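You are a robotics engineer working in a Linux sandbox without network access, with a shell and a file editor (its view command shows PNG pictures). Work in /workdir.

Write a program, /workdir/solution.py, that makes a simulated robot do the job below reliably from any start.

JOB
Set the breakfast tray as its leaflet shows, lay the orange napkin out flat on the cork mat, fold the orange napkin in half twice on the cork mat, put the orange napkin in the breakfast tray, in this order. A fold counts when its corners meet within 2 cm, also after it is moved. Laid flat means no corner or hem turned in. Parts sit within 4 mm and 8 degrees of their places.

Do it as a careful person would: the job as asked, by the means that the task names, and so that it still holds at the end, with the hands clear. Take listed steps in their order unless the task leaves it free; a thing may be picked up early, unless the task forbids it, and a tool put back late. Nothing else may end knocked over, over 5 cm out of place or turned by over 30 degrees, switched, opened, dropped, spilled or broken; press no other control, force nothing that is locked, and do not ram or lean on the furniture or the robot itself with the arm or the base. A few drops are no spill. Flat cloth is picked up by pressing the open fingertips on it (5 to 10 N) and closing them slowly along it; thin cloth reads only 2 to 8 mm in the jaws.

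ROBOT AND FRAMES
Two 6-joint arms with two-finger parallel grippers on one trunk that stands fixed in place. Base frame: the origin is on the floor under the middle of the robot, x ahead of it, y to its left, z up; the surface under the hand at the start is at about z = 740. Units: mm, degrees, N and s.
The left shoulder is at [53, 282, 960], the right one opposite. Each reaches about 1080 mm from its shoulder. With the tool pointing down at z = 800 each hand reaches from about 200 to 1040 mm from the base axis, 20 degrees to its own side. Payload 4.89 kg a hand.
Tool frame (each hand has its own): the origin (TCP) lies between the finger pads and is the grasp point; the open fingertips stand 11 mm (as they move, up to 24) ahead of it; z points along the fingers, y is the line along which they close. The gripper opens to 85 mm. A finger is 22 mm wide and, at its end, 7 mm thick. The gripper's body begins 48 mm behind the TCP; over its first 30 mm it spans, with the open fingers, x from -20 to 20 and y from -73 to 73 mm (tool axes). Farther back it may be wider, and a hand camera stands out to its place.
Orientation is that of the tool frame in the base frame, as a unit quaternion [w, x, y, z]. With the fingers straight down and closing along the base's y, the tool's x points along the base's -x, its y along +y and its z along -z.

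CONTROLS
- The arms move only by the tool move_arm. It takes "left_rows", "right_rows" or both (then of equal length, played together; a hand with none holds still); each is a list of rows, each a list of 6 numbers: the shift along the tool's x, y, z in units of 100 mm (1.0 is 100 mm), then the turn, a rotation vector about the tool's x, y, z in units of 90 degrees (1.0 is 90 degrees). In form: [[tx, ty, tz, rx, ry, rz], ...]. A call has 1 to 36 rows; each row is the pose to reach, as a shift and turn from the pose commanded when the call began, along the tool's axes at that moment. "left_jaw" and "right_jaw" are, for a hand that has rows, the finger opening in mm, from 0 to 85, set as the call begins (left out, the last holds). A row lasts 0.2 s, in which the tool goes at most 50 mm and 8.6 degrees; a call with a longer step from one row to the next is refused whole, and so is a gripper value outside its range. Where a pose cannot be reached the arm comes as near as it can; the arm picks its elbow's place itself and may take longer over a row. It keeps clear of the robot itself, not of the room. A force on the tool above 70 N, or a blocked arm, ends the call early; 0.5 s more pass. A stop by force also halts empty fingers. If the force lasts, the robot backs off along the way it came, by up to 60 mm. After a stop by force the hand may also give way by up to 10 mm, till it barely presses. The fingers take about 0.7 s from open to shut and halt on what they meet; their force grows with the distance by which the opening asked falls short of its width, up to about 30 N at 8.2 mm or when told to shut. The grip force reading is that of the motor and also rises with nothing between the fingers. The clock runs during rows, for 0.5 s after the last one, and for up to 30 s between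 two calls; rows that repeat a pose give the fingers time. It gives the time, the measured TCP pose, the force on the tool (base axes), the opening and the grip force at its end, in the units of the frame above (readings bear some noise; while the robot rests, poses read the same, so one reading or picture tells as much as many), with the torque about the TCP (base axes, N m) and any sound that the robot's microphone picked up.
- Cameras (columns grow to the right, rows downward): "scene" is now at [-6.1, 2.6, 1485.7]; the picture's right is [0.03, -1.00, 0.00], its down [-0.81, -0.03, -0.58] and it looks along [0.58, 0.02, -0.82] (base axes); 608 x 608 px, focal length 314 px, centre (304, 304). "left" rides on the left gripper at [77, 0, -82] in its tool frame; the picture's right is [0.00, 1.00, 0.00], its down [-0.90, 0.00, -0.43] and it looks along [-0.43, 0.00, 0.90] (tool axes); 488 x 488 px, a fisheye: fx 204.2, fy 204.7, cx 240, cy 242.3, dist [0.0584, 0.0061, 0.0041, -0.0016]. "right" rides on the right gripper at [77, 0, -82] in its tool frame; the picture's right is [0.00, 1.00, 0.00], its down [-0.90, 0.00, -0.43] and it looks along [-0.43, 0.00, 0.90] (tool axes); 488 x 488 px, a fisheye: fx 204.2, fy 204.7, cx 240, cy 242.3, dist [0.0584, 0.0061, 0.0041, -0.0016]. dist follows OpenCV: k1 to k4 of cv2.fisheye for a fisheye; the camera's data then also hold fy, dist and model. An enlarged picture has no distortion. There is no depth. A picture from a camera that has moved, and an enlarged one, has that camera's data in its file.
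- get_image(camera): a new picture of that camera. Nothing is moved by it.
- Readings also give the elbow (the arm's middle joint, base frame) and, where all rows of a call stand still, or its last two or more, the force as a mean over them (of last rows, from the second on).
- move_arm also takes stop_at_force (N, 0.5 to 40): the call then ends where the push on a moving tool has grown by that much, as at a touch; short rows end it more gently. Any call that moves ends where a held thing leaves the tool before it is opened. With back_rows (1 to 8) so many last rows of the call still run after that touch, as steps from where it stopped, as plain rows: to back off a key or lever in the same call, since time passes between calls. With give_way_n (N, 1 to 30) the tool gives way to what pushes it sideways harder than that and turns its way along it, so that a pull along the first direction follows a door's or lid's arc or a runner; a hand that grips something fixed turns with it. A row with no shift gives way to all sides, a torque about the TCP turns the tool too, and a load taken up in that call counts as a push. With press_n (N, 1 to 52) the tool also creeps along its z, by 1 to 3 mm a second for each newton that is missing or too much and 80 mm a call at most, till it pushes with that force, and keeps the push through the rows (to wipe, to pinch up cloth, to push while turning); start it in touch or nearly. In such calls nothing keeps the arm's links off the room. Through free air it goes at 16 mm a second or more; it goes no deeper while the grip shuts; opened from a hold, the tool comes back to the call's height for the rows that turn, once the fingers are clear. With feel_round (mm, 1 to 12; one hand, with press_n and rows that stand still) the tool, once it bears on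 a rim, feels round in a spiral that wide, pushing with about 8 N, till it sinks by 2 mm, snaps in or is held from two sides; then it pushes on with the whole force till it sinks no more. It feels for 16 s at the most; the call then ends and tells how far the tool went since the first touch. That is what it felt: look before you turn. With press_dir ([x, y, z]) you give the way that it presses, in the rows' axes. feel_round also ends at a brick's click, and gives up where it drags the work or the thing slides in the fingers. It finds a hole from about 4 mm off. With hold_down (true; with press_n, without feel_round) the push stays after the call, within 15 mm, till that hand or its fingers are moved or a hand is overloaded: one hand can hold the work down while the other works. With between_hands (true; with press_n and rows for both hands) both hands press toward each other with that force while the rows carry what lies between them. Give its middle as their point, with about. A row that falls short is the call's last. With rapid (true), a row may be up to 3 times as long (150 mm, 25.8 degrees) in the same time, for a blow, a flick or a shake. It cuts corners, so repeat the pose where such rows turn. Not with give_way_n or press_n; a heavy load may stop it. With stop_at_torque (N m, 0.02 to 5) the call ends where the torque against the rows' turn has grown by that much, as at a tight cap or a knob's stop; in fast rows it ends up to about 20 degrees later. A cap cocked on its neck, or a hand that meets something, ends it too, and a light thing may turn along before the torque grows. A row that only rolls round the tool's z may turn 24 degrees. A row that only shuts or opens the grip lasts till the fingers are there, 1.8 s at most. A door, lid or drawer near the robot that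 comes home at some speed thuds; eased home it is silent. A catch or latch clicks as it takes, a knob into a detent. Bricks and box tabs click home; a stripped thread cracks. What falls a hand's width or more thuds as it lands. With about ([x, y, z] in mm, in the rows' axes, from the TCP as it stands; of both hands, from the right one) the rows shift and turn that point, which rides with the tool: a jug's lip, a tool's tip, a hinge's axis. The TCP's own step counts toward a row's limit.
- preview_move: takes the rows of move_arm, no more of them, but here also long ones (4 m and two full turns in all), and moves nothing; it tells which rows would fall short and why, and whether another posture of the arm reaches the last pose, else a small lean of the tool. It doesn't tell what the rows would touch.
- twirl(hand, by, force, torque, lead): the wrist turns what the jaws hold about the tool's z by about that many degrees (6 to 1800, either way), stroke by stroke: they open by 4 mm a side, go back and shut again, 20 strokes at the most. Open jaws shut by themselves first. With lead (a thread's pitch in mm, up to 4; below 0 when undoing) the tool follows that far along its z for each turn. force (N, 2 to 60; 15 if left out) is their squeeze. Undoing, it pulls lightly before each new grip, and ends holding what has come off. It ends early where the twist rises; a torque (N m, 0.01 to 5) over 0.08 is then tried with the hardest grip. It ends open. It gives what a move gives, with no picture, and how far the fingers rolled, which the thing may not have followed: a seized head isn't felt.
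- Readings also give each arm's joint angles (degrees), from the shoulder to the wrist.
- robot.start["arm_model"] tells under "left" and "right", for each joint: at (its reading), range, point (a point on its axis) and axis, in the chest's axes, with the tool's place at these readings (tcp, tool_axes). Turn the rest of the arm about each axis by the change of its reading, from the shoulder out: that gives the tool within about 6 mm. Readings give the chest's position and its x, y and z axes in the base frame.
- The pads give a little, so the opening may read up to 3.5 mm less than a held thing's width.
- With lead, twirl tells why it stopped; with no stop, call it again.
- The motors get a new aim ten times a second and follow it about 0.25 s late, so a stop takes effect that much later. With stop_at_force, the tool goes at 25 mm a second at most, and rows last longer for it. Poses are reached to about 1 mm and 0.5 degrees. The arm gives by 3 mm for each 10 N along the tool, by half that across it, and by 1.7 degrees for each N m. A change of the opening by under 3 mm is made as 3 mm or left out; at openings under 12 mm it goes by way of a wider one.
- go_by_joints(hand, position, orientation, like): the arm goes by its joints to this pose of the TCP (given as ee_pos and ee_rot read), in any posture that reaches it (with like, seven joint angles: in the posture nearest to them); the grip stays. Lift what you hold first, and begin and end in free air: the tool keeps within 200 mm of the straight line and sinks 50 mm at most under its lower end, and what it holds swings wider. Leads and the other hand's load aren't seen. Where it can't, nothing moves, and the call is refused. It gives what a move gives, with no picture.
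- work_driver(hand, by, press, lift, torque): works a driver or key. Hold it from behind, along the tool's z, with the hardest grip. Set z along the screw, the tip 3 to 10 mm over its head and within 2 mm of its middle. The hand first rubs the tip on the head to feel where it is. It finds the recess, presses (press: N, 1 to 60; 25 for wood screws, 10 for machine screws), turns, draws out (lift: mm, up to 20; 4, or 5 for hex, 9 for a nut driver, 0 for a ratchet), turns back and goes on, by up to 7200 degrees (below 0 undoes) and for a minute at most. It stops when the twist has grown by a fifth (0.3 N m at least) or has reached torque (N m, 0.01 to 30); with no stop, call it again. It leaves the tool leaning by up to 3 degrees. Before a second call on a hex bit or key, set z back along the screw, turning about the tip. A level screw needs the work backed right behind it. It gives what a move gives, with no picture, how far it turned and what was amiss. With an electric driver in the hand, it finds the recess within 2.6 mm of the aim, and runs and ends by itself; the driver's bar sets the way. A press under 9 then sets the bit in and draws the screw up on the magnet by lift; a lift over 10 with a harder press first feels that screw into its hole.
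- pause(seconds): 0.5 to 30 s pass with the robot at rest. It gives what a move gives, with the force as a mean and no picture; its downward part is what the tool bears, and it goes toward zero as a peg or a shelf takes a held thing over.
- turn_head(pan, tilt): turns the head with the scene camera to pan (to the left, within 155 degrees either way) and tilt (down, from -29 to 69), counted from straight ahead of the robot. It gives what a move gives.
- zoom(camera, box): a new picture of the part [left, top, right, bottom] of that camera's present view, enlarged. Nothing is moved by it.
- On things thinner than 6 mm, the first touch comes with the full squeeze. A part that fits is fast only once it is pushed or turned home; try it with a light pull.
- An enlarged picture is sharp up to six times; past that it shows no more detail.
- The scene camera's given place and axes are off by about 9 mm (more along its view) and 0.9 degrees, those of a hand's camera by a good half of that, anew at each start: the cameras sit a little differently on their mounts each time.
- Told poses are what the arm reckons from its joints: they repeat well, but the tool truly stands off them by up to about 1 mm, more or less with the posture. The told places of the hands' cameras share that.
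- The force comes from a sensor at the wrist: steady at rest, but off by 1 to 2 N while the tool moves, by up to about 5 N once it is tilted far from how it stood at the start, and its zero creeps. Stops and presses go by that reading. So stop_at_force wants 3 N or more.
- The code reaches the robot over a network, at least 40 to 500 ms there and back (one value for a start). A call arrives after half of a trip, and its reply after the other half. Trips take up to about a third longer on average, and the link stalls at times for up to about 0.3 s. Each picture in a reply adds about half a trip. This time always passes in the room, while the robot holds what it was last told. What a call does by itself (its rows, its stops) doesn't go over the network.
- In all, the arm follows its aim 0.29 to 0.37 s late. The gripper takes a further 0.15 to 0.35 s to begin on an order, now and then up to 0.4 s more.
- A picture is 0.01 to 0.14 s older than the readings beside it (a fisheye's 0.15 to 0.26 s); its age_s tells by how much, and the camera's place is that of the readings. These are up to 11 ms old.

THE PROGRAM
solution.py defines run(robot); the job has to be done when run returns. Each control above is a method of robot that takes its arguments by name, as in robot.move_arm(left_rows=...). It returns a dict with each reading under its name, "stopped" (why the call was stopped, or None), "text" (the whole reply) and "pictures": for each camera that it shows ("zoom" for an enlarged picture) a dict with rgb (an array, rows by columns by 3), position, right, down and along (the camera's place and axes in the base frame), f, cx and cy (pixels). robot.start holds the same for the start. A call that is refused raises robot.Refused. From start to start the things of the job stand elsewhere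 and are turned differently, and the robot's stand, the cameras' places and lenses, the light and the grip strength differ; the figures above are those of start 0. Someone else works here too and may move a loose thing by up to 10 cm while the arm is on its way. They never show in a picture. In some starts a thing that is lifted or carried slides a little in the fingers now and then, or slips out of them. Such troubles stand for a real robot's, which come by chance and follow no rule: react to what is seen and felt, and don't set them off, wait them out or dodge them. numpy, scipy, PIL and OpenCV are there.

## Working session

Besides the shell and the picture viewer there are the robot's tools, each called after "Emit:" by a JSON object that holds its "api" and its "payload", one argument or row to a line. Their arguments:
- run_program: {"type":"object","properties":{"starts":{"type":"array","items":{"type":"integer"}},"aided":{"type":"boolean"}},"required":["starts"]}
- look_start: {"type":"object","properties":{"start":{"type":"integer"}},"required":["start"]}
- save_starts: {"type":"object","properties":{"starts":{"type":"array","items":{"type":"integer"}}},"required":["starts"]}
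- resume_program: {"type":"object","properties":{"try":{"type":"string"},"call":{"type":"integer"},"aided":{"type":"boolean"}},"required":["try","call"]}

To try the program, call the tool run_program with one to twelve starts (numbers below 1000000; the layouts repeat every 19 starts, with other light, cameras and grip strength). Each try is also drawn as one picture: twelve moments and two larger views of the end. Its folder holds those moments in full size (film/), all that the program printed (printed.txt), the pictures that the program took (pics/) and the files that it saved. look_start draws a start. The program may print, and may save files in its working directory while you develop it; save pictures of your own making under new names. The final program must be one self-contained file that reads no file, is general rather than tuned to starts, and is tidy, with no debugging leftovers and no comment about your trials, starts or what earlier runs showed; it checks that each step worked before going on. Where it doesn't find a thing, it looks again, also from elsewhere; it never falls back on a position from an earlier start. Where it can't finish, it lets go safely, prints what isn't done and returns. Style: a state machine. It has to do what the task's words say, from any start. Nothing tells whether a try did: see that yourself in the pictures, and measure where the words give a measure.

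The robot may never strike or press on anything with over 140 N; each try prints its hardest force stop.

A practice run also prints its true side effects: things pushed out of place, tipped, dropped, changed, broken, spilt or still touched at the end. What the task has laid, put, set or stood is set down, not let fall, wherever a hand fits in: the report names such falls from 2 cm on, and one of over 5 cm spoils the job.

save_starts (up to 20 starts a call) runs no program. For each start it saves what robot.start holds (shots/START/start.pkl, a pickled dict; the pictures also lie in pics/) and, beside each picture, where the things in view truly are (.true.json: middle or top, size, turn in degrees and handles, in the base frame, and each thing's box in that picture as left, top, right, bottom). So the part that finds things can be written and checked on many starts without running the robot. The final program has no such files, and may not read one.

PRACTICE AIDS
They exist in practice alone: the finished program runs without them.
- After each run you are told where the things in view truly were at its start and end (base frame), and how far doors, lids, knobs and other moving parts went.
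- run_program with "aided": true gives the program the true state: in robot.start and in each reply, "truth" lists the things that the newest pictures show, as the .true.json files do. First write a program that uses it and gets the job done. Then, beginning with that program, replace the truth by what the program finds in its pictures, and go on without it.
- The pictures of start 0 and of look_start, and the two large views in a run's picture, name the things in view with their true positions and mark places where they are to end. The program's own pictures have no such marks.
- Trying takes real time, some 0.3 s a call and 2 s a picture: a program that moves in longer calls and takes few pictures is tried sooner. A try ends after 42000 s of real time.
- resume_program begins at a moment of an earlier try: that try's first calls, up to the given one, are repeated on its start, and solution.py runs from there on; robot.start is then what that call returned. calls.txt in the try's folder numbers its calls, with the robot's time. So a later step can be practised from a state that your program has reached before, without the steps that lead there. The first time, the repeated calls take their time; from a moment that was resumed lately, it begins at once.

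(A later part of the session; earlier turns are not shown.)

```bash
cd /workdir && cat dev/p5_body.py dev/p4_cloth.py
```

```text
# ------------------------------------------------------------------- robot

ROW_SECONDS = 0.2
ROW_TURN = 8.0
CALL_ROWS = 36
TRAVEL_SPEED = 230.0
JOINT_RANGE = vec((-165, 165), (-90, 107), (16, 162), (-60, 268), (25, 155), (-170, 170))


def shoulder(hand):
    return vec(60.0, 420.0 * SIDE[hand], 960.0)


def tip_length(opening):
    """How far the fingertips stand ahead of the TCP."""
    return np.sqrt(57.15 ** 2 - (opening / 2 - 5.8) ** 2) - 32.8


def joint_angles(hand, pose):
    """The arm's angles for a pose with the elbow up, or None beyond its reach."""
    upper, fore, offset, knuckle, tool = 425.0, 392.0, 134.0, 100.0, 242.0
    x, z = pose.R[:, 0], pose.R[:, 2]
    wrist = pose.p - tool * z - shoulder(hand)
    if norm(wrist[:2]) < offset + 5:
        return None
    swing = bearing(wrist) + SIDE[hand] * np.degrees(np.arcsin(offset / norm(wrist[:2])))
    out, hinge = heading(swing), heading(swing + 90.0)
    link = unit(np.cross(z, hinge))
    joint = wrist - knuckle * link
    bend = ((joint @ out) ** 2 + joint[2] ** 2 - upper ** 2 - fore ** 2) / (2 * upper * fore)
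    if abs(bend) > 1:
        return None
    elbow = np.arccos(bend)
    lift = np.arctan2(joint @ out, joint[2]) - np.arctan2(fore * np.sin(elbow), upper + fore * bend)
    pitch = lift + elbow + np.arctan2(link[2], link @ out)
    roll = SIDE[hand] * np.arctan2(np.cross(link, x) @ z, -link @ x)
    return np.r_[-SIDE[hand] * swing, np.degrees([lift, elbow, pitch, np.arccos(z @ hinge), roll])]


def reaches(hand, pose):
    angles = joint_angles(hand, pose)
    return angles is not None and bool(np.all((angles > JOINT_RANGE[:, 0]) & (angles < JOINT_RANGE[:, 1])))


def within_reach(hand, pose):
    """The pose, shifted toward a comfortable distance from the shoulder as far as needed."""
    easy = at_height(shoulder(hand) + 550 * unit(level(pose.p - shoulder(hand))), pose.p[2])
    shifted = (Pose(pose.p + share * (easy - pose.p), pose.R) for share in np.linspace(0, 1, 60))
    return next((option for option in shifted if reaches(hand, option)), pose)


def strain(hand, tip):
    """How far a place for the fingertips lies outside the hand's easy reach."""
    arm = tip + 250 * UP - shoulder(hand)
    return max(0.0, norm(arm) - 860, 340 - norm(level(arm)))


def leaning(hand, hold, opening=0.0, level_tips=False):
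    """The most upright pose that brings the fingertips to `hold`."""
    outward = bearing(hold.tip - shoulder(hand))
    yaw = np.clip(hold.yaw, *(outward + 10 * SIDE[hand] + vec(-158, 158)))
    if level_tips:
        outward += wrap(yaw - outward, 180.0)
    wanted = spin(heading(yaw - 90), hold.tilt) @ tool_down(yaw)
    turns = (spin(heading(outward - 90), lean) @ wanted for lean in sorted(range(-20, 76, 2), key=abs))
    poses = [Pose(hold.tip - tip_length(opening) * R[:, 2], R) for R in turns]
    return next((pose for pose in poses if reaches(hand, pose)), None) or within_reach(hand, poses[30])


def between(a, b, share):
    turn = Rotation.from_matrix(a.R.T @ b.R).as_rotvec()
    return Pose(a.p + share * (b.p - a.p), a.R @ Rotation.from_rotvec(share * turn).as_matrix())


def turn_between(a, b):
    return np.degrees(Rotation.from_matrix(a.R.T @ b.R).magnitude())


def yaw_of(pose):
    return bearing(pose.R[:, 1]) - 90.0


class Body:
    """The robot's arms and cameras, in base-frame poses."""

    def __init__(self, robot):
        self.robot, self.readings = robot, robot.start
        self.errors = {camera: np.zeros(6) for camera in ("scene", *SIDE)}
        self.full_views = {}

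    def pose(self, hand):
        w, x, y, z = self.readings[hand + "_ee_rot"]
        return Pose(vec(*self.readings[hand + "_ee_pos"]), Rotation.from_quat([x, y, z, w]).as_matrix())

    def opening(self, hand):
        return self.readings[hand + "_opening"]

    def fingertips(self, hand):
        pose = self.pose(hand)
        return pose.p + tip_length(self.opening(hand)) * pose.R[:, 2]

    def shifted(self, hand, shift):
        pose = self.pose(hand)
        return Pose(pose.p + shift, pose.R)

    def raised(self, hand, z):
        return within_reach(hand, self.shifted(hand, max(z - self.pose(hand).p[2], 0) * UP))

    def _call(self, rows, jaws, **options):
        for hand in rows:
            options[hand + "_rows"] = np.asarray(rows[hand]).tolist()
            if jaws is not None:
                options[hand + "_jaw"] = float(jaws)
        self.readings = self.robot.move_arm(**options)
        return self.readings["stopped"] is None

    def nudge(self, shifts, rows=1, jaws=None, **options):
        """Shifts hands by {hand: vector} from where they were last told to be."""
        ends = {hand: np.r_[shift @ self.pose(hand).R / 100, 0, 0, 0] for hand, shift in shifts.items()}
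        return self._call({hand: np.linspace(0, end, rows + 1)[1:] for hand, end in ends.items()}, jaws, **options)

    def stay(self, hands, rows=1, jaws=None, **options):
        return self.nudge(dict.fromkeys(hands, np.zeros(3)), rows, jaws, **options)

    def move(self, paths, speed=TRAVEL_SPEED, jaws=None, settle=0, **options):
        """Takes hands through {hand: [poses]} in step with each other; tells whether they arrived."""
        steps = [{hand: self.pose(hand) for hand in paths}]
        for k in range(max(map(len, paths.values()))):
            legs = {hand: (steps[-1][hand], path[min(k, len(path) - 1)]) for hand, path in paths.items()}
            count = max(max(norm(b.p - a.p) / (speed * ROW_SECONDS), turn_between(a, b) / ROW_TURN)
                        for a, b in legs.values())
            steps += [{hand: between(*leg, share) for hand, leg in legs.items()}
                      for share in np.linspace(0, 1, int(count) + 2)[1:]]
        steps = steps[1:] + steps[-1:] * settle
        while steps:
            rows = {hand: self._rows(hand, [step[hand] for step in steps[:CALL_ROWS]]) for hand in paths}
            count = min(map(len, rows.values()))
            if not self._call({hand: rows[hand][:count] for hand in paths}, jaws, **options):
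                return False
            if any(norm(self.pose(hand).p - aim.p) > 12 for hand, aim in steps[count - 1].items()):
                return False
            steps, jaws = steps[count - 1:] if count < len(steps) else [], None
        return True

    def _rows(self, hand, poses):
        """The poses as rows, up to where their turn nears half a revolution."""
        now = self.pose(hand)
        rows = (np.r_[(pose.p - now.p) @ now.R / 100, Rotation.from_matrix(now.R.T @ pose.R).as_rotvec() * 2 / np.pi]
                for pose in poses)
        return list(itertools.takewhile(lambda row: norm(row[3:]) < 1.9, rows))

    def route(self, hand, goal, height):
        """A way to `goal` that stays above `height` and turns the wrist through its middle."""
        start = self.raised(hand, height)
        over = within_reach(hand, Pose(at_height(goal.p, max(height, goal.p[2])), goal.R))
        middle = (start.p + over.p) / 2
        outward = bearing(middle - shoulder(hand)) + 12 * SIDE[hand]
        yaws = [wrap(yaw_of(pose) - outward) for pose in (start, over)]
        halfway = (Pose(middle, tool_down(outward + np.mean(yaws))) if abs(yaws[0] - yaws[1]) > 150
                   else between(start, over, 0.5))
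        return [start, within_reach(hand, halfway), over, goal]

    def travel(self, goals, height, **options):
        return self.move({hand: self.route(hand, goal, height) for hand, goal in goals.items()}, **options)

    def turn_head(self, pan, tilt):
        self.readings = self.robot.turn_head(pan=float(pan), tilt=float(tilt))
        self.full_views.pop("scene", None)

    def look(self, camera):
        picture = self.robot.get_image(camera=camera)["pictures"][camera]
        self.full_views[camera] = picture, self.pose(camera) if camera in SIDE else None
        return View(picture, self.errors[camera])

    def zoom(self, camera, points):
        """An enlarged view that frames the points."""
        if camera not in self.full_views:
            self.look(camera)
        picture, then = self.full_views[camera]
        if then is not None:
            now = self.pose(camera)
            points = then.p + (points - now.p) @ now.R @ then.R.T
        box = View(picture, self.errors[camera]).zoom_box(points)
        return View(self.robot.zoom(camera=camera, box=box)["pictures"]["zoom"], self.errors[camera])


def camera_over(hand, point, yaw):
    """The pose, at the point's height, that puts the hand's camera straight above the point."""
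    return within_reach(hand, Pose(point + 77.0 * heading(yaw), tool_down(yaw)))



# ------------------------------------------------------------------ napkin

NAPKIN_SIDE = 292.0

# inward: the bearing that halves the corner's angle; index: its place on the outline.
Corner = namedtuple("Corner", "tip inward angle index", defaults=(180.0, 0))


class Cloth:
    """The napkin's outline on the mat's level, as points 1 mm apart that run anticlockwise."""

    def __init__(self, outline):
        closed = np.vstack([outline, outline[:1]])
        if cv2.contourArea(np.float32(outline[:, :2]), oriented=True) < 0:
            closed = closed[::-1]
        along = np.r_[0, np.cumsum(norm(np.diff(closed, axis=0)))]
        self.outline = np.column_stack([np.interp(np.arange(along[-1]), along, c) for c in closed.T])
        flat = np.float32(self.outline[:, :2])
        moments = cv2.moments(flat)
        self.area = moments["m00"]
        self.centre = vec(moments["m10"] / self.area, moments["m01"] / self.area, outline[0, 2])

    def stretch(self, index, first, last):
        return self.outline[(index + np.linspace(first, last, abs(last - first) + 1).astype(int)) % len(self.outline)]

    def bends(self, span=24):
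        """The inner angle at each point of the outline."""
        before, after = (np.roll(self.outline, k, axis=0) - self.outline for k in (span, -span))
        return (bearing(before) - bearing(after)) % 360

    def corner(self, index):
        tip = self.outline[index]
        sides = [unit(self.stretch(index, 22 * k, 40 * k).mean(0) - self.stretch(index, 4 * k, 22 * k).mean(0))
                 for k in (-1, 1)]
        inward = unit(np.cross(UP, sides[1] - sides[0]))
        near = self.stretch(index, -10, 10)
        tip = tip + inward * ((near - tip) @ inward).min()
        return Corner(tip, bearing(inward), abs(wrap(bearing(sides[0]) - bearing(sides[1]))), index)

    def corners(self, widest=125):
        bends = self.bends()
        sharpest = np.min([np.roll(bends, k) for k in range(-18, 19)], axis=0)
        return [self.corner(index) for index in np.flatnonzero((bends == sharpest) & (bends < widest))]

    def farthest_corner(self, direction):
        """The corner that stands out most that way; sharp ones count as farther."""
        return self.corner(int(np.argmax(self.outline @ direction - 0.4 * np.maximum(self.bends(), 95))))

    def along_from(self, corner, distance):
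        """The point of the outline that far on from a corner."""
        index = (corner.index + int(distance)) % len(self.outline)
        first, *_, last = near = self.stretch(index, -25, 25)
        return Corner(near[10:-10].mean(0), bearing(last - first) + 90, self.bends(32)[index], index)

    def sides_by_hem(self, facing, depth):
        """Both sides' points at a depth from a whole, straight hem that faces roughly that way; or None."""
        turns = facing + np.arange(-60, 61)
        reach = heading(turns) @ self.outline.T
        depths = reach.max(1, keepdims=True) - reach
        best = np.argmax(np.maximum(14 - depths, 0).sum(1))
        hem = depths[best][depths[best] < 14]
        near = depths[best] - np.median(hem) < depth
        ends = [self.along_from(self.corner(index), 0) for index in np.flatnonzero(near != np.roll(near, 1))]
        if len(hem) < 0.65 * NAPKIN_SIDE or len(ends) != 2:
            return None
        square = all(abs(wrap(end.inward - turns[best] - 90, 180.0)) < 22 for end in ends)
        return ends if square and -32 < norm(ends[0].tip - ends[1].tip) - NAPKIN_SIDE < 22 else None

    def frame(self):
        """The corners, in turn, where the straight parts of a four-sided outline would meet."""
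        yaw = cv2.minAreaRect(np.float32(self.outline[:, :2]))[2]
        marks = sorted(int(np.argmax(self.outline @ heading(yaw + turn))) for turn in (45, 135, 225, 315))
        lines = []
        for mark, length in zip(marks, np.diff(marks, append=marks[0] + len(self.outline))):
            side = self.stretch(mark, int(0.12 * length), int(0.88 * length) + 2)
            dx, dy, x, y = cv2.fitLine(np.float32(side[:, :2]), cv2.DIST_L1, 0, 0.01, 0.01).ravel()
            lines.append(vec(-dy, dx, dy * x - dx * y))
        crossings = np.cross(np.roll(lines, 1, axis=0), lines)
        return np.array([at_height(p / (p[2] or 1e-9), self.centre[2]) for p in crossings])

    def gap_to(self, point):
        return norm(self.outline - point).min()

    def measures(self, short, long, bluntness):
        """Whether the outline is a rectangle with sides in these ranges and no corner cut off by more."""
        frame = self.frame()
        lengths = np.sort(norm(frame - np.roll(frame, 1, axis=0)))
        return (short[0] < lengths[0] and lengths[1] < short[1] and long[0] < lengths[2] and lengths[3] < long[1]
                and abs(norm(frame[0] - frame[2]) - norm(frame[1] - frame[3])) < 20
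                and max(map(self.gap_to, frame)) < bluntness
                and self.area > 0.96 * cv2.contourArea(np.float32(frame[:, :2])))

    def middles(self):
        """The middles of the four sides, in turn."""
        def middle(first, last):
            nearby = self.outline[np.argsort(norm(self.outline - (first + last) / 2))[:40]].mean(0)
            inward = bearing(last - first) + 90
            return Corner((first + last) / 2 + (nearby - first) @ heading(inward) * heading(inward), inward)

        frame = self.frame()
        return list(map(middle, frame, np.roll(frame, -1, axis=0)))

    def corner_between(self, before, apex, after):
        """Where the outline crosses the line that halves an angle of its frame, as a place to pinch."""
        inward = unit(unit(before - apex) + unit(after - apex))
        return Corner(apex + inward * ((self.outline - apex) @ inward).min(), bearing(inward))


def find_cloth(view, around, half):
    """The largest orange patch within `half` of a place, or None."""
    plan = Plan(around, half, half / 500)
    mask = view.sample(255 * Colours(view.rgb).mask(-5, 24.5, 0.28), plan.points) > 127
    mask = cv2.morphologyEx(np.uint8(mask), cv2.MORPH_CLOSE, disc(2))
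    found = outlines(cv2.morphologyEx(mask, cv2.MORPH_OPEN, disc(2)))
    if not found or cv2.contourArea(found[0]) * plan.step ** 2 < 400:
        return None
    return Cloth(plan.point(found[0][::4, 0]))
```

```bash
cd /workdir && cat dev/p7_napkin.py
```

```text
PINCH_OPENING = 52.0
PINCH_FORCE = 7.0

# depth: how far inside the cloth's outline the middle of the open fingers comes down.
# sweep: the inner finger stays put while the outer one sweeps all layers into the jaws.
Pinch = namedtuple("Pinch", "opening depth sweep")
ON_TOP = Pinch(42.0, 0.0, False)
ALL_LAYERS_AT_CORNER = Pinch(48.0, 19.5, True)

RIDGE = 16.0
EDGE_INSET = 8.0
CORNER_CLEARANCE = 65.0
LOWER_HALF_EXTRA = 4.0
LOWER_HEM_SHOWING = 9.0
TABLE_FRONT = -230.0


def beside(edge, inset=EDGE_INSET):
    """The place, just inside an edge, for a pinch that closes along that edge."""
    return Corner(edge.tip + inset * heading(edge.inward), edge.inward + 90)


def turned_to(yaw, closing):
    """The hand's heading nearest to `yaw` at which its fingers close along the bearing `closing`."""
    return yaw + wrap(closing - 90.0 - yaw, 180.0)


def poised(hand, hold, opening, height):
    """The pose that has both fingertips at the same height above a hold."""
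    down = leaning(hand, hold, opening, level_tips=True)
    return within_reach(hand, Pose(down.p + 11 * abs(down.R[2, 0]) * UP - height * down.R[:, 2], down.R))


class ClothHandling(TraySetting):
    """The moves by which the hands watch, pinch, carry and lay the napkin."""

    def __init__(self, body):
        super().__init__(body)
        self.holds = {}

    def effort(self, tips):
        """How awkward it is to have the fingertips at {hand: place}."""
        cost = sum(strain(hand, tip) ** 2 / 50 + 0.01 * norm(tip - shoulder(hand)) for hand, tip in tips.items())
        if len(tips) == 2:
            outward = bearing(sum(unit(tip - shoulder(hand)) for hand, tip in tips.items()))
            cost += 4 * (wrap(bearing(tips["left"] - tips["right"]) - outward - 90) / 45) ** 8
        return cost

    def share_out(self, items, place=lambda item: item):
        """Gives one or two items to the hands that reach their places best."""
        options = [dict(zip(hands, items)) for hands in itertools.permutations(SIDE, len(items))]
        return min(options, key=lambda option: self.effort({hand: place(option[hand]) for hand in option}))

    def best_hand(self, *places):
        return min((hand for hand in SIDE if hand not in self.holds),
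                   key=lambda hand: sum(self.effort({hand: place}) for place in places))

    def approach(self, goals, jaws):
        """Brings hands to their goals, once an idle hand is out of their way."""
        idle = {hand: self.parking(hand) for hand in SIDE if hand not in goals and hand not in self.holds}
        return (self.body.travel({**idle, **goals}, HOVER_Z, jaws=jaws, settle=2)
                or all(self.body.travel(group, HOVER_Z, settle=2) for group in (idle, goals) if group))

    def watch(self, around, half):
        """The napkin as a free hand sees it from above, or None."""
        hand = self.best_hand(around)
        eye = around + sum(60 * unit(around - hold.tip) for hold in self.holds.values())
        self.approach({hand: camera_over(hand, at_height(eye, TABLE_Z + 1.2 * half), bearing(eye - shoulder(hand)))}, 85)
        return find_cloth(self.body.zoom(hand, circle(around, half)), around, 1.3 * half)

    def surface(self, point):
        return at_height(point, MAT_Z if self.mat.outside_by(point) < 0
                         else TRAY_FLOOR_Z if self.tray.outside_by(point) < 0 else TABLE_Z)

    def pinch(self, corners, kind=ON_TOP, tilted=None):
        """Pinches the cloth at {hand: corner}; tells whether every hand has got it."""
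        body, opening = self.body, kind.opening
        sweep = kind.sweep * opening / 2

        def hold(hand, further=0.0):
            corner = corners[hand]
            easy = bearing(corner.tip - shoulder(hand))
            if len(corners) == 2:
                easy += 0.7 * wrap(bearing(SIDE[hand] * (corners["right"].tip - corners["left"].tip)) - easy)
            tip = self.surface(corner.tip + (kind.depth + further) * heading(corner.inward))
            return Hold(tip, turned_to(easy, corner.inward), 20.0 * (hand == tilted))

        def pose(hand, height):
            place, turn = poised(hand, hold(hand), opening, height)
            outer_finger_down = spin(heading(corners[hand].inward - 90), 1.5 * kind.sweep)
            return Pose(place, outer_finger_down @ turn)

        if not (self.approach({hand: pose(hand, 45) for hand in corners}, opening)
                and body.move({hand: [pose(hand, 5)] for hand in corners}, speed=120)):
            return False
        body.stay(corners, 3, press_n=PINCH_FORCE)
        step = {hand: sweep / 3 * heading(corner.inward) for hand, corner in corners.items()}
        for share in (2 / 3, 1 / 3) if kind.sweep else (1 / 3,):
            body.nudge(step, 3, share * opening, press_n=PINCH_FORCE)
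        body.nudge(step, 3, 0)
        self.holds.update({hand: hold(hand, sweep) for hand in corners})
        return self.gripping()

    def gripping(self):
        return all(self.body.opening(hand) > 0.4 for hand in self.holds)

    def carry(self, stages, speed=200.0):
        """Takes the holding hands through [{hand: hold}]; tells whether they still have the cloth."""
        paths = {hand: [] for hand in self.holds}
        for stage in stages:
            count = 1 + int(max(max(norm(stage[hand].tip - hold.tip) / (speed * ROW_SECONDS),
                                    abs(stage[hand].yaw - hold.yaw) / ROW_TURN) for hand, hold in self.holds.items()))
            for hand, hold in self.holds.items():
                steps = zip(*(np.linspace(now, then, count + 1) for now, then in zip(hold, stage[hand])))
                paths[hand] += [leaning(hand, Hold(*step)) for step in steps][1:]
            self.holds = dict(stage)
        return self.body.move(paths, speed=245) and self.gripping()

    def lifted(self, height):
        return {hand: hold._replace(tip=at_height(hold.tip, MAT_Z + height)) for hand, hold in self.holds.items()}

    def release(self, hands=SIDE):
        """Lowers the hands that still carry cloth, opens them, and lifts them off."""
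        body = self.body
        hands = [hand for hand in hands if self.holds.pop(hand, None)]
        drops = {hand: MAT_Z + 50 - body.pose(hand).p[2] for hand in hands if body.opening(hand) > 0.4}
        if any(drop < -10 for drop in drops.values()):
            body.move({hand: [within_reach(hand, body.shifted(hand, drop * UP))] for hand, drop in drops.items()}, 150)
        if hands:
            body.stay(hands, 2, jaws=PINCH_OPENING)
            body.move({hand: [body.raised(hand, HOVER_Z - 50)] for hand in hands}, speed=100)

    def abreast(self, middle, way, width):
        """The places of the holding hands on either side of `middle`, across the bearing `way`."""
        if len(self.holds) == 1:
            return dict.fromkeys(self.holds, middle)
        return self.share_out([middle + side * width / 2 * heading(way + 90.0) for side in (-1, 1)])

    def lay_effort(self, tail, way, width, length, drag):
        ends = self.abreast(tail + length * heading(way), way, width)
        starts = {hand: tip + (length + 15) * UP - (length + drag) * heading(way) for hand, tip in ends.items()}
        local = self.mat.local(np.array([*ends.values(), *starts.values()]))
        astray = np.maximum(np.maximum((-195, -185) - local, local - (210, 400)), 0)
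        return self.effort(ends) + self.effort(starts) / 2 + np.sum(astray ** 2) / 10

    def plan_lay(self, width, length, drag, worker, turns):
        """Where to leave the cloth's tail for the worker hand, and which way to draw it."""
        def cost(option):
            tail, way = option
            ends = self.abreast(tail + length * heading(way), way, width)
            tails = tail + np.outer((-30, 110), heading(way))
            widest = self.mat.local(tail + 0.5 * length * heading(way))
            return (self.lay_effort(tail, way, width, length, drag)
                    + 3 * self.effort({**ends, worker: (tail + ends.get(worker, tail)) / 2})
                    + 0.05 * norm(tail - self.mat.centre)
                    + 5 * np.maximum(self.mat.outside_by(tails), 0).sum() + np.sum(np.minimum(widest + 50, 0) ** 2) / 5)

        spots = itertools.product(range(-120, 151, 30), repeat=2)
        return min(((self.mat.point(*spot, MAT_Z), self.mat.yaw + turn)
                    for spot in spots for turn in turns), key=cost)

    def tauten(self):
        """Draws the hands apart till they feel the cloth between them; tells how much width that gained."""
        apart = unit(self.holds["left"].tip - self.holds["right"].tip)

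        def wider(by):
            return {hand: hold._replace(tip=hold.tip + by / 2 * SIDE[hand] * apart) for hand, hold in self.holds.items()}

        def span():
            return (self.body.fingertips("left") - self.body.fingertips("right")) @ apart

        before = span()
        self.body.move({hand: [leaning(hand, hold)] for hand, hold in wider(130).items()}, speed=10, stop_at_force=3.5)
        gain = span() - before - 5
        self.holds = wider(gain)
        return gain

    def lay(self, tail, way, width, length, drag, slack=False, flap=0.0):
        """Lets the held cloth hang free, then draws it along `way` while lowering it.

        A flap that hangs in front of the hands is kept off the table till the end.
        """
        def stages(*path):
            return [{hand: self.holds[hand]._replace(tip=tail + ahead * heading(way) + width / 2 * side + height * UP,
                                                     yaw=yaws[hand])
                     for hand, side in sides.items()} for ahead, height in path]

        head = tail + length * heading(way)
        sides = {hand: unit(tip - head) for hand, tip in self.abreast(head, way, width).items()}
        if len(sides) == 1:
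            yaws = {hand: turned_to(bearing(head - shoulder(hand)), way) for hand in sides}
        else:
            turn = wrap(bearing(sides["left"]) - bearing(self.holds["left"].tip - self.holds["right"].tip))
            yaws = {hand: hold.yaw + turn for hand, hold in self.holds.items()}
        hanging, touching = (-drag, length + 20), (20 - drag / 2, length - 25)
        if not (self.carry([self.lifted(0.7 * length)]) and self.carry(stages(hanging) * 5)):
            return False
        if slack:
            width += self.tauten()
        return (self.carry(stages(hanging, touching, (length - drag / 2, 25 + flap)), 130)
                and self.carry(stages((length - 15, 15 + flap), (length, 6), (length, 6)), 80))


class NapkinSpreading(ClothHandling):
    """States that lay the napkin out flat on the mat. They pinch clear of its corners, which would stay creased."""

    def __init__(self, body):
        super().__init__(body)
        self.cloth = self.expected = self.tail = self.worker = self.length = None

    def find_napkin(self):
        tries = self.attempt("find the napkin", 8)
        self.release()
        cloth = self.watch(self.mat.point(0, (260, 0, -300, 400)[tries % 4], MAT_Z), 300)
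        if cloth is None:
            return self.find_napkin
        self.expected = cloth.centre
        return self.inspect_napkin

    def near_sides(self):
        return self.cloth.sides_by_hem(self.mat.yaw + 180, CORNER_CLEARANCE)

    def inspect_napkin(self):
        self.attempt("lay the napkin out flat", 30)
        self.release()
        self.cloth = cloth = self.watch(self.expected, 250)
        if cloth is None:
            return self.find_napkin
        self.expected, moved = cloth.centre, norm(cloth.centre - self.expected)
        if moved > 80:
            return self.inspect_napkin
        whole = (NAPKIN_SIDE - 12, NAPKIN_SIDE + 12)
        if cloth.measures(whole, whole, 9):
            return self.fold_once if self.mat.outside_by(cloth.outline).max() < -3 else self.slide_back
        return self.take_sides if self.near_sides() else self.take_heap

    def take_heap(self):
        self.length = 0.9 * NAPKIN_SIDE
        hand = self.best_hand(self.cloth.centre)
        middle = Corner(self.cloth.centre, bearing(self.cloth.centre - shoulder(hand)) + 90)
        return self.draw_out if self.pinch({hand: middle}) else self.inspect_napkin

    def draw_out(self):
        """Hangs the napkin from one hand and lays it out long; a corner ends up as its tail."""
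        (holder,), (self.worker,) = self.holds, set(SIDE) - set(self.holds)
        tail, way = self.plan_lay(0, self.length, 100, self.worker, range(0, 360, 15))
        self.expected = tail + 0.55 * self.length * heading(way)
        self.cloth = self.lay(tail, way, 0, self.length, 100) and self.watch(tail + 100 * heading(way), 200)
        if not self.cloth:
            return self.inspect_napkin
        self.tail = self.cloth.farthest_corner(-heading(way))
        if norm(self.tail.tip - self.holds[holder].tip) < NAPKIN_SIDE:
            self.release()
            self.worker = self.best_hand(self.tail.tip, self.mat.point(0, 300))
        return self.take_edge

    def take_edge(self):
        """Pinches the straighter of the two edges that meet at the tail."""
        self.attempt("get hold of an edge of the napkin", 20)
        self.length = 1.18 * NAPKIN_SIDE
        edges = [self.cloth.along_from(self.tail, way * CORNER_CLEARANCE) for way in (-1, 1)]
        edge, other = sorted(edges, key=lambda edge: abs(edge.angle - 180) - norm(edge.tip - self.tail.tip)
                             - 0.1 * edge.tip @ self.mat.ahead + 50 * (abs(self.mat.outside_by(edge.tip)) < 30))
        if not self.pinch({self.worker: beside(edge, 13)}):
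            return self.inspect_napkin
        if (edge.tip - other.tip) @ self.mat.ahead > 0:
            self.worker = OTHER[self.worker]
        return self.lay_across if len(self.holds) == 2 else self.draw_out

    def lay_across(self):
        """Stretches the napkin between both hands, and lays it down with its tail toward the robot."""
        width, length = norm(level(self.holds["left"].tip - self.holds["right"].tip)) - 20, 0.8 * NAPKIN_SIDE
        tail, way = self.plan_lay(width, length, 70, self.worker, range(-45, 46, 15))
        self.expected = tail + length / 2 * heading(way)
        if not self.lay(tail, way, width, length, 70, slack=True):
            return self.inspect_napkin
        self.release([self.worker])
        self.cloth = self.watch(self.expected, 230)
        if not self.cloth or self.near_sides():
            return self.inspect_napkin
        self.tail = self.cloth.farthest_corner(-heading(way - 25 * SIDE[self.worker]))
        return self.take_next_edge

    def take_next_edge(self):
        """Moves the free hand on to the edge on its own side of the tail."""
        if self.attempt("work along the napkin's edges", 24) % 5 == 4:
            return self.inspect_napkin
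        hand, self.worker = self.worker, OTHER[self.worker]
        edge = self.cloth.along_from(self.tail, -SIDE[hand] * CORNER_CLEARANCE)
        return self.lay_across if self.pinch({hand: beside(edge, 10)}) else self.inspect_napkin

    def take_sides(self):
        grips = self.share_out([beside(edge) for edge in self.near_sides()], lambda grip: grip.tip)
        return self.spread if self.pinch(grips) else self.inspect_napkin

    def spread(self):
        """Lays the napkin toward the robot, so that the flap in front of the hands unfolds over the table's edge."""
        length = NAPKIN_SIDE - CORNER_CLEARANCE - RIDGE
        width = norm(self.holds["left"].tip - self.holds["right"].tip) - 8
        tail = self.mat.point(TABLE_FRONT - 25 + length, 0, MAT_Z)
        self.expected = self.mat.point(-80, 0, MAT_Z)
        if not self.lay(tail, self.mat.yaw + 180, width, length, 90, slack=True, flap=40):
            return self.inspect_napkin
        self.release(self.share_out([self.mat.point(100, 0, MAT_Z)]))
        self.cloth = self.watch(self.expected, 220)
        if not self.cloth or self.mat.local(self.cloth.outline)[:, 0].max() < TABLE_FRONT + 0.55 * NAPKIN_SIDE:
            return self.draw_out
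        self.release()
        return self.slide_back

    def slide_back(self):
        """Presses on the napkin near its far hem, and slides it to the middle of the mat."""
        body = self.body
        hem = max(self.cloth.middles(), key=lambda middle: middle.tip @ self.mat.ahead)
        start, end = hem.tip - 40 * self.mat.ahead, self.mat.point(NAPKIN_SIDE / 2 - 40, 0, MAT_Z)
        hand = self.best_hand(start, end)
        hold = Hold(start, self.mat.yaw)
        last = poised(hand, hold._replace(tip=end), 85, 3)
        first = Pose(last.p + start - end, last.R)
        if self.approach({hand: Pose(first.p + 40 * UP, first.R)}, 85) and body.move({hand: [first]}, 120):
            body.stay([hand], 2, press_n=4)
            body.nudge({hand: end - start}, 16, press_n=4)
            body.nudge({hand: 30 * UP}, 2)
        self.expected = self.mat.point(0, 0, MAT_Z)
        return self.inspect_napkin


class NapkinServing(NapkinSpreading):
    """States that fold the napkin and put it in the tray."""

    def __init__(self, body):
        super().__init__(body)
        self.closed_side = None

    def fold(self, edges, lower_extra, rate, tilted=None):
        """Pinches up both ends of a fold line, and lays the two hanging halves down on each other.

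        rate(middle, way) tells how badly a place suits the next step.
        """
        across, half = edges["left"].tip - edges["right"].tip, NAPKIN_SIDE / 2

        def laying(middle, way):
            return middle - half / 2 * heading(way), way, norm(across), half - RIDGE, 70

        def cost(option):
            middle, way = option
            margin = self.mat.outside_by(Slab((half, norm(across), 0), *middle[:2], way).vertices()).max()
            ends = self.abreast(middle, way, half)
            return (self.lay_effort(*laying(middle, way)) + rate(middle, way) + 0.2 * margin + 100 * max(margin + 22, 0)
                    + 0.4 * abs(wrap(bearing(ends["left"] - ends["right"]) - bearing(across))))

        spots = itertools.product((-75, -45, -15, 0, 15, 45, 75), repeat=2)
        self.expected, way = min(((self.mat.point(*spot, MAT_Z), self.mat.yaw + turn)
                                  for spot in spots for turn in range(0, 360, 15)), key=cost)
        sense = np.sign((self.abreast(self.expected, way, half)["left"] - self.expected) @ heading(way + 90))
        leading = bearing(across) - 90 * sense
        grips = {hand: Corner(edge.tip - lower_extra / 2 * heading(leading), leading) for hand, edge in edges.items()}
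        if self.pinch(grips, tilted=tilted):
            self.lay(*laying(self.expected, way))
        self.release()
        self.cloth = self.watch(self.expected, norm(across) / 2 + 80)
        self.closed_side = heading(way - 45 * sense * SIDE.get(tilted, 0))

    def fold_once(self):
        def rate(middle, way):
            ends = self.abreast(middle - 20 * heading(way), way + 90, NAPKIN_SIDE / 2 + 40)
            return 3 * self.effort(ends) + 30 * heading(way) @ self.mat.left + 60 * (heading(way) @ self.mat.ahead < 0)

        middles, half = [beside(middle) for middle in self.cloth.middles()], NAPKIN_SIDE / 2
        edges = min((self.share_out(line, lambda edge: edge.tip) for line in (middles[0::2], middles[1::2])),
                    key=lambda edges: self.effort({hand: edge.tip for hand, edge in edges.items()}))
        self.fold(edges, LOWER_HALF_EXTRA + LOWER_HEM_SHOWING, rate)
        folded = self.cloth and self.cloth.measures((half - 9, half + 12), (NAPKIN_SIDE - 11, NAPKIN_SIDE + 16), 14)
        return self.fold_twice if folded else self.inspect_napkin

    def fold_twice(self):
        """Folds the strip; at the hems a tilted hand presses on the lower layer, which shows there."""
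        def rate(middle, way):
            return self.effort({"right": middle + 100 * heading(way)}) + 60 * heading(way) @ self.mat.left

        hem, *_, fold = sorted(self.cloth.middles(), key=lambda middle: middle.tip @ self.closed_side)
        edges = self.share_out([beside(hem, 14), beside(fold)], lambda edge: edge.tip)
        self.fold(edges, LOWER_HALF_EXTRA, rate, tilted=next(iter(edges)))
        return self.serve if self.is_square() else self.inspect_napkin

    def is_square(self):
        side = (NAPKIN_SIDE / 2 - 12, NAPKIN_SIDE / 2 + 12)
        return self.cloth is not None and self.cloth.measures(side, side, 16)

    def serve(self):
        """Draws the folded napkin by its closed corner, low over the rim and into the tray."""
        self.attempt("put the napkin in the tray", 6)
        frame = self.cloth.frame()
        corner = self.cloth.corner_between(*np.roll(frame, 1 - np.argmax(frame @ self.closed_side), axis=0)[:3])
        if self.pinch({"right": corner}, ALL_LAYERS_AT_CORNER):
            start, yaw, _ = self.holds["right"]
            final_yaw = yaw + wrap(self.tray.yaw + 90 - corner.inward)
            stages = [{"right": Hold(self.tray.point(0, left, MAT_Z + height), final_yaw)}
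                      for left, height in ((270, 45), (120, 45), (40, 40), (-30, 12))
                      if left < max(self.tray.local(start)[1] - 50, 0)]
            if self.carry([self.lifted(20)], 100) and self.carry(stages, 80):
                self.closed_side = -self.tray.left
            self.expected = at_height(self.body.pose("right").p - 65 * self.closed_side, TRAY_FLOOR_Z)
        self.release()
        return self.check_served

    def check_served(self):
        self.cloth = self.watch(self.expected, 160)
        if not self.is_square():
            return self.inspect_napkin
        return self.serve if self.tray.outside_by(self.cloth.outline).max() > 0 else None
```

```bash
cd /workdir && cat dev/dbg.py dev/e5.py dev/e6.py dev/e7.py dev/xs.py sm.py
```

```text
# ---- dev logging
import time, pickle, traceback
np.set_printoptions(precision=1, suppress=True, linewidth=200)
T0=time.time()
def LOG(*a):
    with open('log.txt','a') as f: print(*a,file=f)
class Spy:
    def __init__(s,r):
        s._r=r; s.start=r.start; s.Refused=r.Refused; s.n=0; s.truth=r.start.get('truth'); s.t=0; s.npic=0
        if 'left_ee_pos' not in s.start: s.start=s.pause(seconds=0.5)
    def thing(s,n,key='centre'): return next((t for t in s.truth or [] if t['name']==n and key in t),None)
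    def __getattr__(s,name):
        def call(**k):
            r=getattr(s._r,name)(**k); s.n+=1; s.t=r.get('time_s',s.t)
            if r.get('truth'): s.truth=r['truth']
            m=f"  [{s.n} {s.t}s r{time.time()-T0:.0f}] {name} "+' '.join(f"{a.replace('left','l').replace('right','r')}={len(v) if a.endswith('rows') else (round(v,1) if isinstance(v,float) else v)}" for a,v in k.items() if a!='box')
            for h in SIDE:
                if h+'_rows' in k and h+'_ee_pos' in r: m+=f" | {h[0]} {r[h+'_ee_pos']} o{r[h+'_opening']} g{r[h+'_gripper_force']} F{r[h+'_ft_force']}"+(f" M{r[h+'_moment']}" if STATE[0]=='seat_part' else '')
            if r['pictures']: s.npic+=1; m+=f' PIC{s.npic}'
            for l in r['text'].split('\n'):
                if not l.startswith(('time_s','left_','right_','chest','head','left joints','right joints','taken')) and 'has an f' not in l and l.strip(): m+='\n     TEXT '+l[:200]
            t=s.thing('orange napkin')
            if t and t.get('own_corners')!=s.__dict__.get('last'):
                s.last=t.get('own_corners'); m+=f"\n     nap {[[int(v) for v in c] for c in t['own_corners']]} {t.get('lies_open')} {t.get('top_z')}"
            LOG(m); return r
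        return call
def traced(name,fmt=str):
    f=globals()[name]
    def g(*a,**k):
        r=f(*a,**k); LOG('    ->',name,fmt(r)); return r
    globals()[name]=g
traced('find_things',lambda r:[(t.kind,np.round(t.foot,1).tolist()) for t in r]); traced('triangulate'); traced('paleness')
traced('refine_slab',lambda r:(np.round(r[0].place,2).tolist(),round(r[1],2)))
def _cal(r):
    pickle.dump((r[0],r[1].place,r[2].place),open('cal.pkl','wb')); return ({k:np.round(v,3).tolist() for k,v in r[0].items()},np.round(r[1].place,2).tolist(),np.round(r[2].place,2).tolist(),round(r[3],2))
traced('calibrate',_cal)
def drive(job,state,until=(),limit=1e9):
    try:
        while state is not None and state.__name__ not in until and job.body.robot.t<limit:
            LOG('STATE',state.__name__); STATE[0]=state.__name__; n=state.__name__; state=state()
            if n.startswith(('fold_','check_s','inspect')) and job.cloth:
                report(job,n)
                if not n.startswith('ins'):
                    h=min(SIDE,key=lambda h:job.body.pose(h).p[2])
                    for p in sorted(job.cloth.frame(),key=lambda p:p@job.closed_side)[:1+(n=='fold_once')]:
                        v=job.body.zoom(h,circle(p,60)); NPIC[0]+=1; cv2.imwrite('c%02dz.jpg'%NPIC[0],v.rgb[...,::-1])
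    except Exception:
        LOG(traceback.format_exc()); print(traceback.format_exc()[-200:])
    return state

NPIC=[0]; STATE=['']
_fc=find_cloth
def find_cloth(view,around,half):
    cl=_fc(view,around,half); im=view.rgb.copy(); NPIC[0]+=1
    if cl:
        for c in cl.corners():
            a,b=np.int32(view.project(np.array([c.tip,c.tip-12*heading(c.inward)])))
            cv2.line(im,a,b,(0,255,0),2); cv2.putText(im,'%d'%c.angle,b,0,.6,(255,255,255),2)
        LOG('    -> cloth',NPIC[0],'area %.3f'%(cl.area/NAPKIN_SIDE**2),[(np.round(c.tip[:2]).tolist(),int(c.angle)) for c in cl.corners()] if half>100 else '')
    cv2.putText(im,STATE[0],(5,480),0,.8,(255,255,0),2)
    cv2.imwrite('c%02d%s.jpg'%(NPIC[0],'w' if half>100 else 'h'),im[...,::-1]); return cl

def snap(job,p,r=60):
    v=job.body.zoom('scene',circle(p,r)); NPIC[0]+=1; cv2.imwrite('c%02ds.jpg'%NPIC[0],v.rgb[...,::-1])
def report(job,what):
    t=job.body.robot.thing('orange napkin'); cl=job.cloth; f=cl.frame()
    m=f"RESULT {what} sides {norm(f-np.roll(f,1,0))} gaps {np.array([cl.gap_to(p) for p in f])}"
    if t:
        C=np.array(t['own_corners']); m+=f" | open {t['lies_open']} top {t['top_z']} z {C[:,2]} d01,12,23,30,02,13 {np.array([norm(C[a]-C[b]) for a,b in ((0,1),(1,2),(2,3),(3,0),(0,2),(1,3))])}"
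    LOG(m)
_tt=ClothHandling.tauten
def _tauten(job):
    g=_tt(job); LOG('    -> TAUT gain %.0f span %.0f'%(g,norm(job.holds['left'].tip-job.holds['right'].tip)),job.body.readings['left_ft_force'],job.body.readings['right_ft_force']); return g
ClothHandling.tauten=_tauten
class Job(TraySetting):
    def inspect_napkin(self): return None
def run(robot):
    spy=Spy(robot); job=Job(Body(spy)); drive(job,job.find_mat)
    job.body.travel({"right": camera_over("right", job.tray.point(-70,0,1020), job.tray.yaw)},900); job.body.look('right')
    for t in spy.truth or []:
        if 'tilt' in t: LOG('END',t['name'],t['centre'],t['tilt'],t['foot_top_z'])
def run(robot):
    spy=Spy(robot); job=NapkinServing(Body(spy)); job.waiting=[]
    s=drive(job,job.find_mat,limit=300)
    drive(job,s,until=('take_heap','take_edge','take_sides'),limit=420)
def run(robot):
    spy,job=resumed(robot); job.expected=job.mat.point(0,0,MAT_Z); job.cloth=job.watch(job.expected,250); report(job,'start')
    for n in ('take_sides','spread','slide_back','inspect_napkin','fold_once','fold_twice','serve','check_served'):
        LOG('STATE',n); STATE[0]=n; s=getattr(job,n)(); LOG('  next',s and s.__name__)
        if n not in ('take_sides','slide_back','serve'): report(job,n)
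        if n=='spread': snap(job,job.mat.point(-150,0,MAT_Z),220)
G=namedtuple('G','centre inward yaw share splay',defaults=[1.,0.])
def sweep(job,gs,op=40,F=7,steps=3,tilt=1.5,z=MAT_Z):
    b=job.body; LOG('TEST',op,F,steps,tilt)
    yaw={h:turned_to(g.yaw,g.inward) for h,g in gs.items()}
    R={h:spin(heading(g.inward-90),tilt*g.share)@spin(heading(yaw[h]-90),g.splay)@tool_down(yaw[h]) for h,g in gs.items()}
    tip={h:at_height(g.centre,z) for h,g in gs.items()}
    P=lambda h,up:Pose(tip[h]-tip_length(op)*R[h][:,2]+(up+11*abs(R[h][2,0]))*UP,R[h])
    job.approach({h:P(h,30) for h in gs},op)
    b.move({h:[P(h,5)] for h in gs},speed=70)
    b.stay(gs,3,press_n=F)
    for k in range(1,steps+1):
        b._call({h:[np.r_[(g.share*op/2/steps*heading(g.inward))@R[h]/100*s,0,0,0] for s in (.3,.7,1)] for h,g in gs.items()},op*(1-k/steps),press_n=F)
    job.holds.update({h:Hold(tip[h]+g.share*op/2*heading(g.inward),yaw[h],g.splay) for h,g in gs.items()})
import sys,glob,re
# compact story of each try: states, pinch readings, openness
for d in sorted(glob.glob('runs/%s_*'%sys.argv[1]),key=lambda d:int(re.findall(r'start(\d+)',d)[0])):
    o=[]; op=''; last=''
    for l in open(d+'/log.txt'):
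        if l.startswith('STATE'): o.append((op and '(%s)'%op[1:])+' '+l.split()[1]); op=''
        elif 'jaw=0.0' in l and 'press_n' in l:
            if min(map(float,re.findall(r' o(-?[\d.]+)',l)))<1: o.append('[miss]')
        elif l.startswith('     nap'): op=l.split()[-2]
        elif l.startswith('RESULT') and 'd01' in l and 'inspect' not in l:
            v=sorted(map(float,l.rsplit('[',1)[1].strip(']\n').split())); o.append('{%.0f,%.0f}'%(v[0],v[1]) if 'once' in l else '{%.0f}'%v[-1])
        elif 'TEXT' in l and ('left the' in l or 'reach' in l or 'short' in l or 'stopped' in l.lower()): o.append('!'+('L' if 'left the' in l else 'R' if 'reach' in l else 'S'))
        elif 'Error' in l or 'Stuck' in l: o.append(l.strip()[:80])
        if l.startswith('  ['): last=l.split(']')[0]
    print(d[5:],last,''.join(o).replace('inspect_napkin','INS').replace('take_','').replace('draw_out','draw').replace(' find_mat','').replace(' find_tray','').replace(' calibrate_cameras','').replace('_napkin','').replace('_part',''))
```

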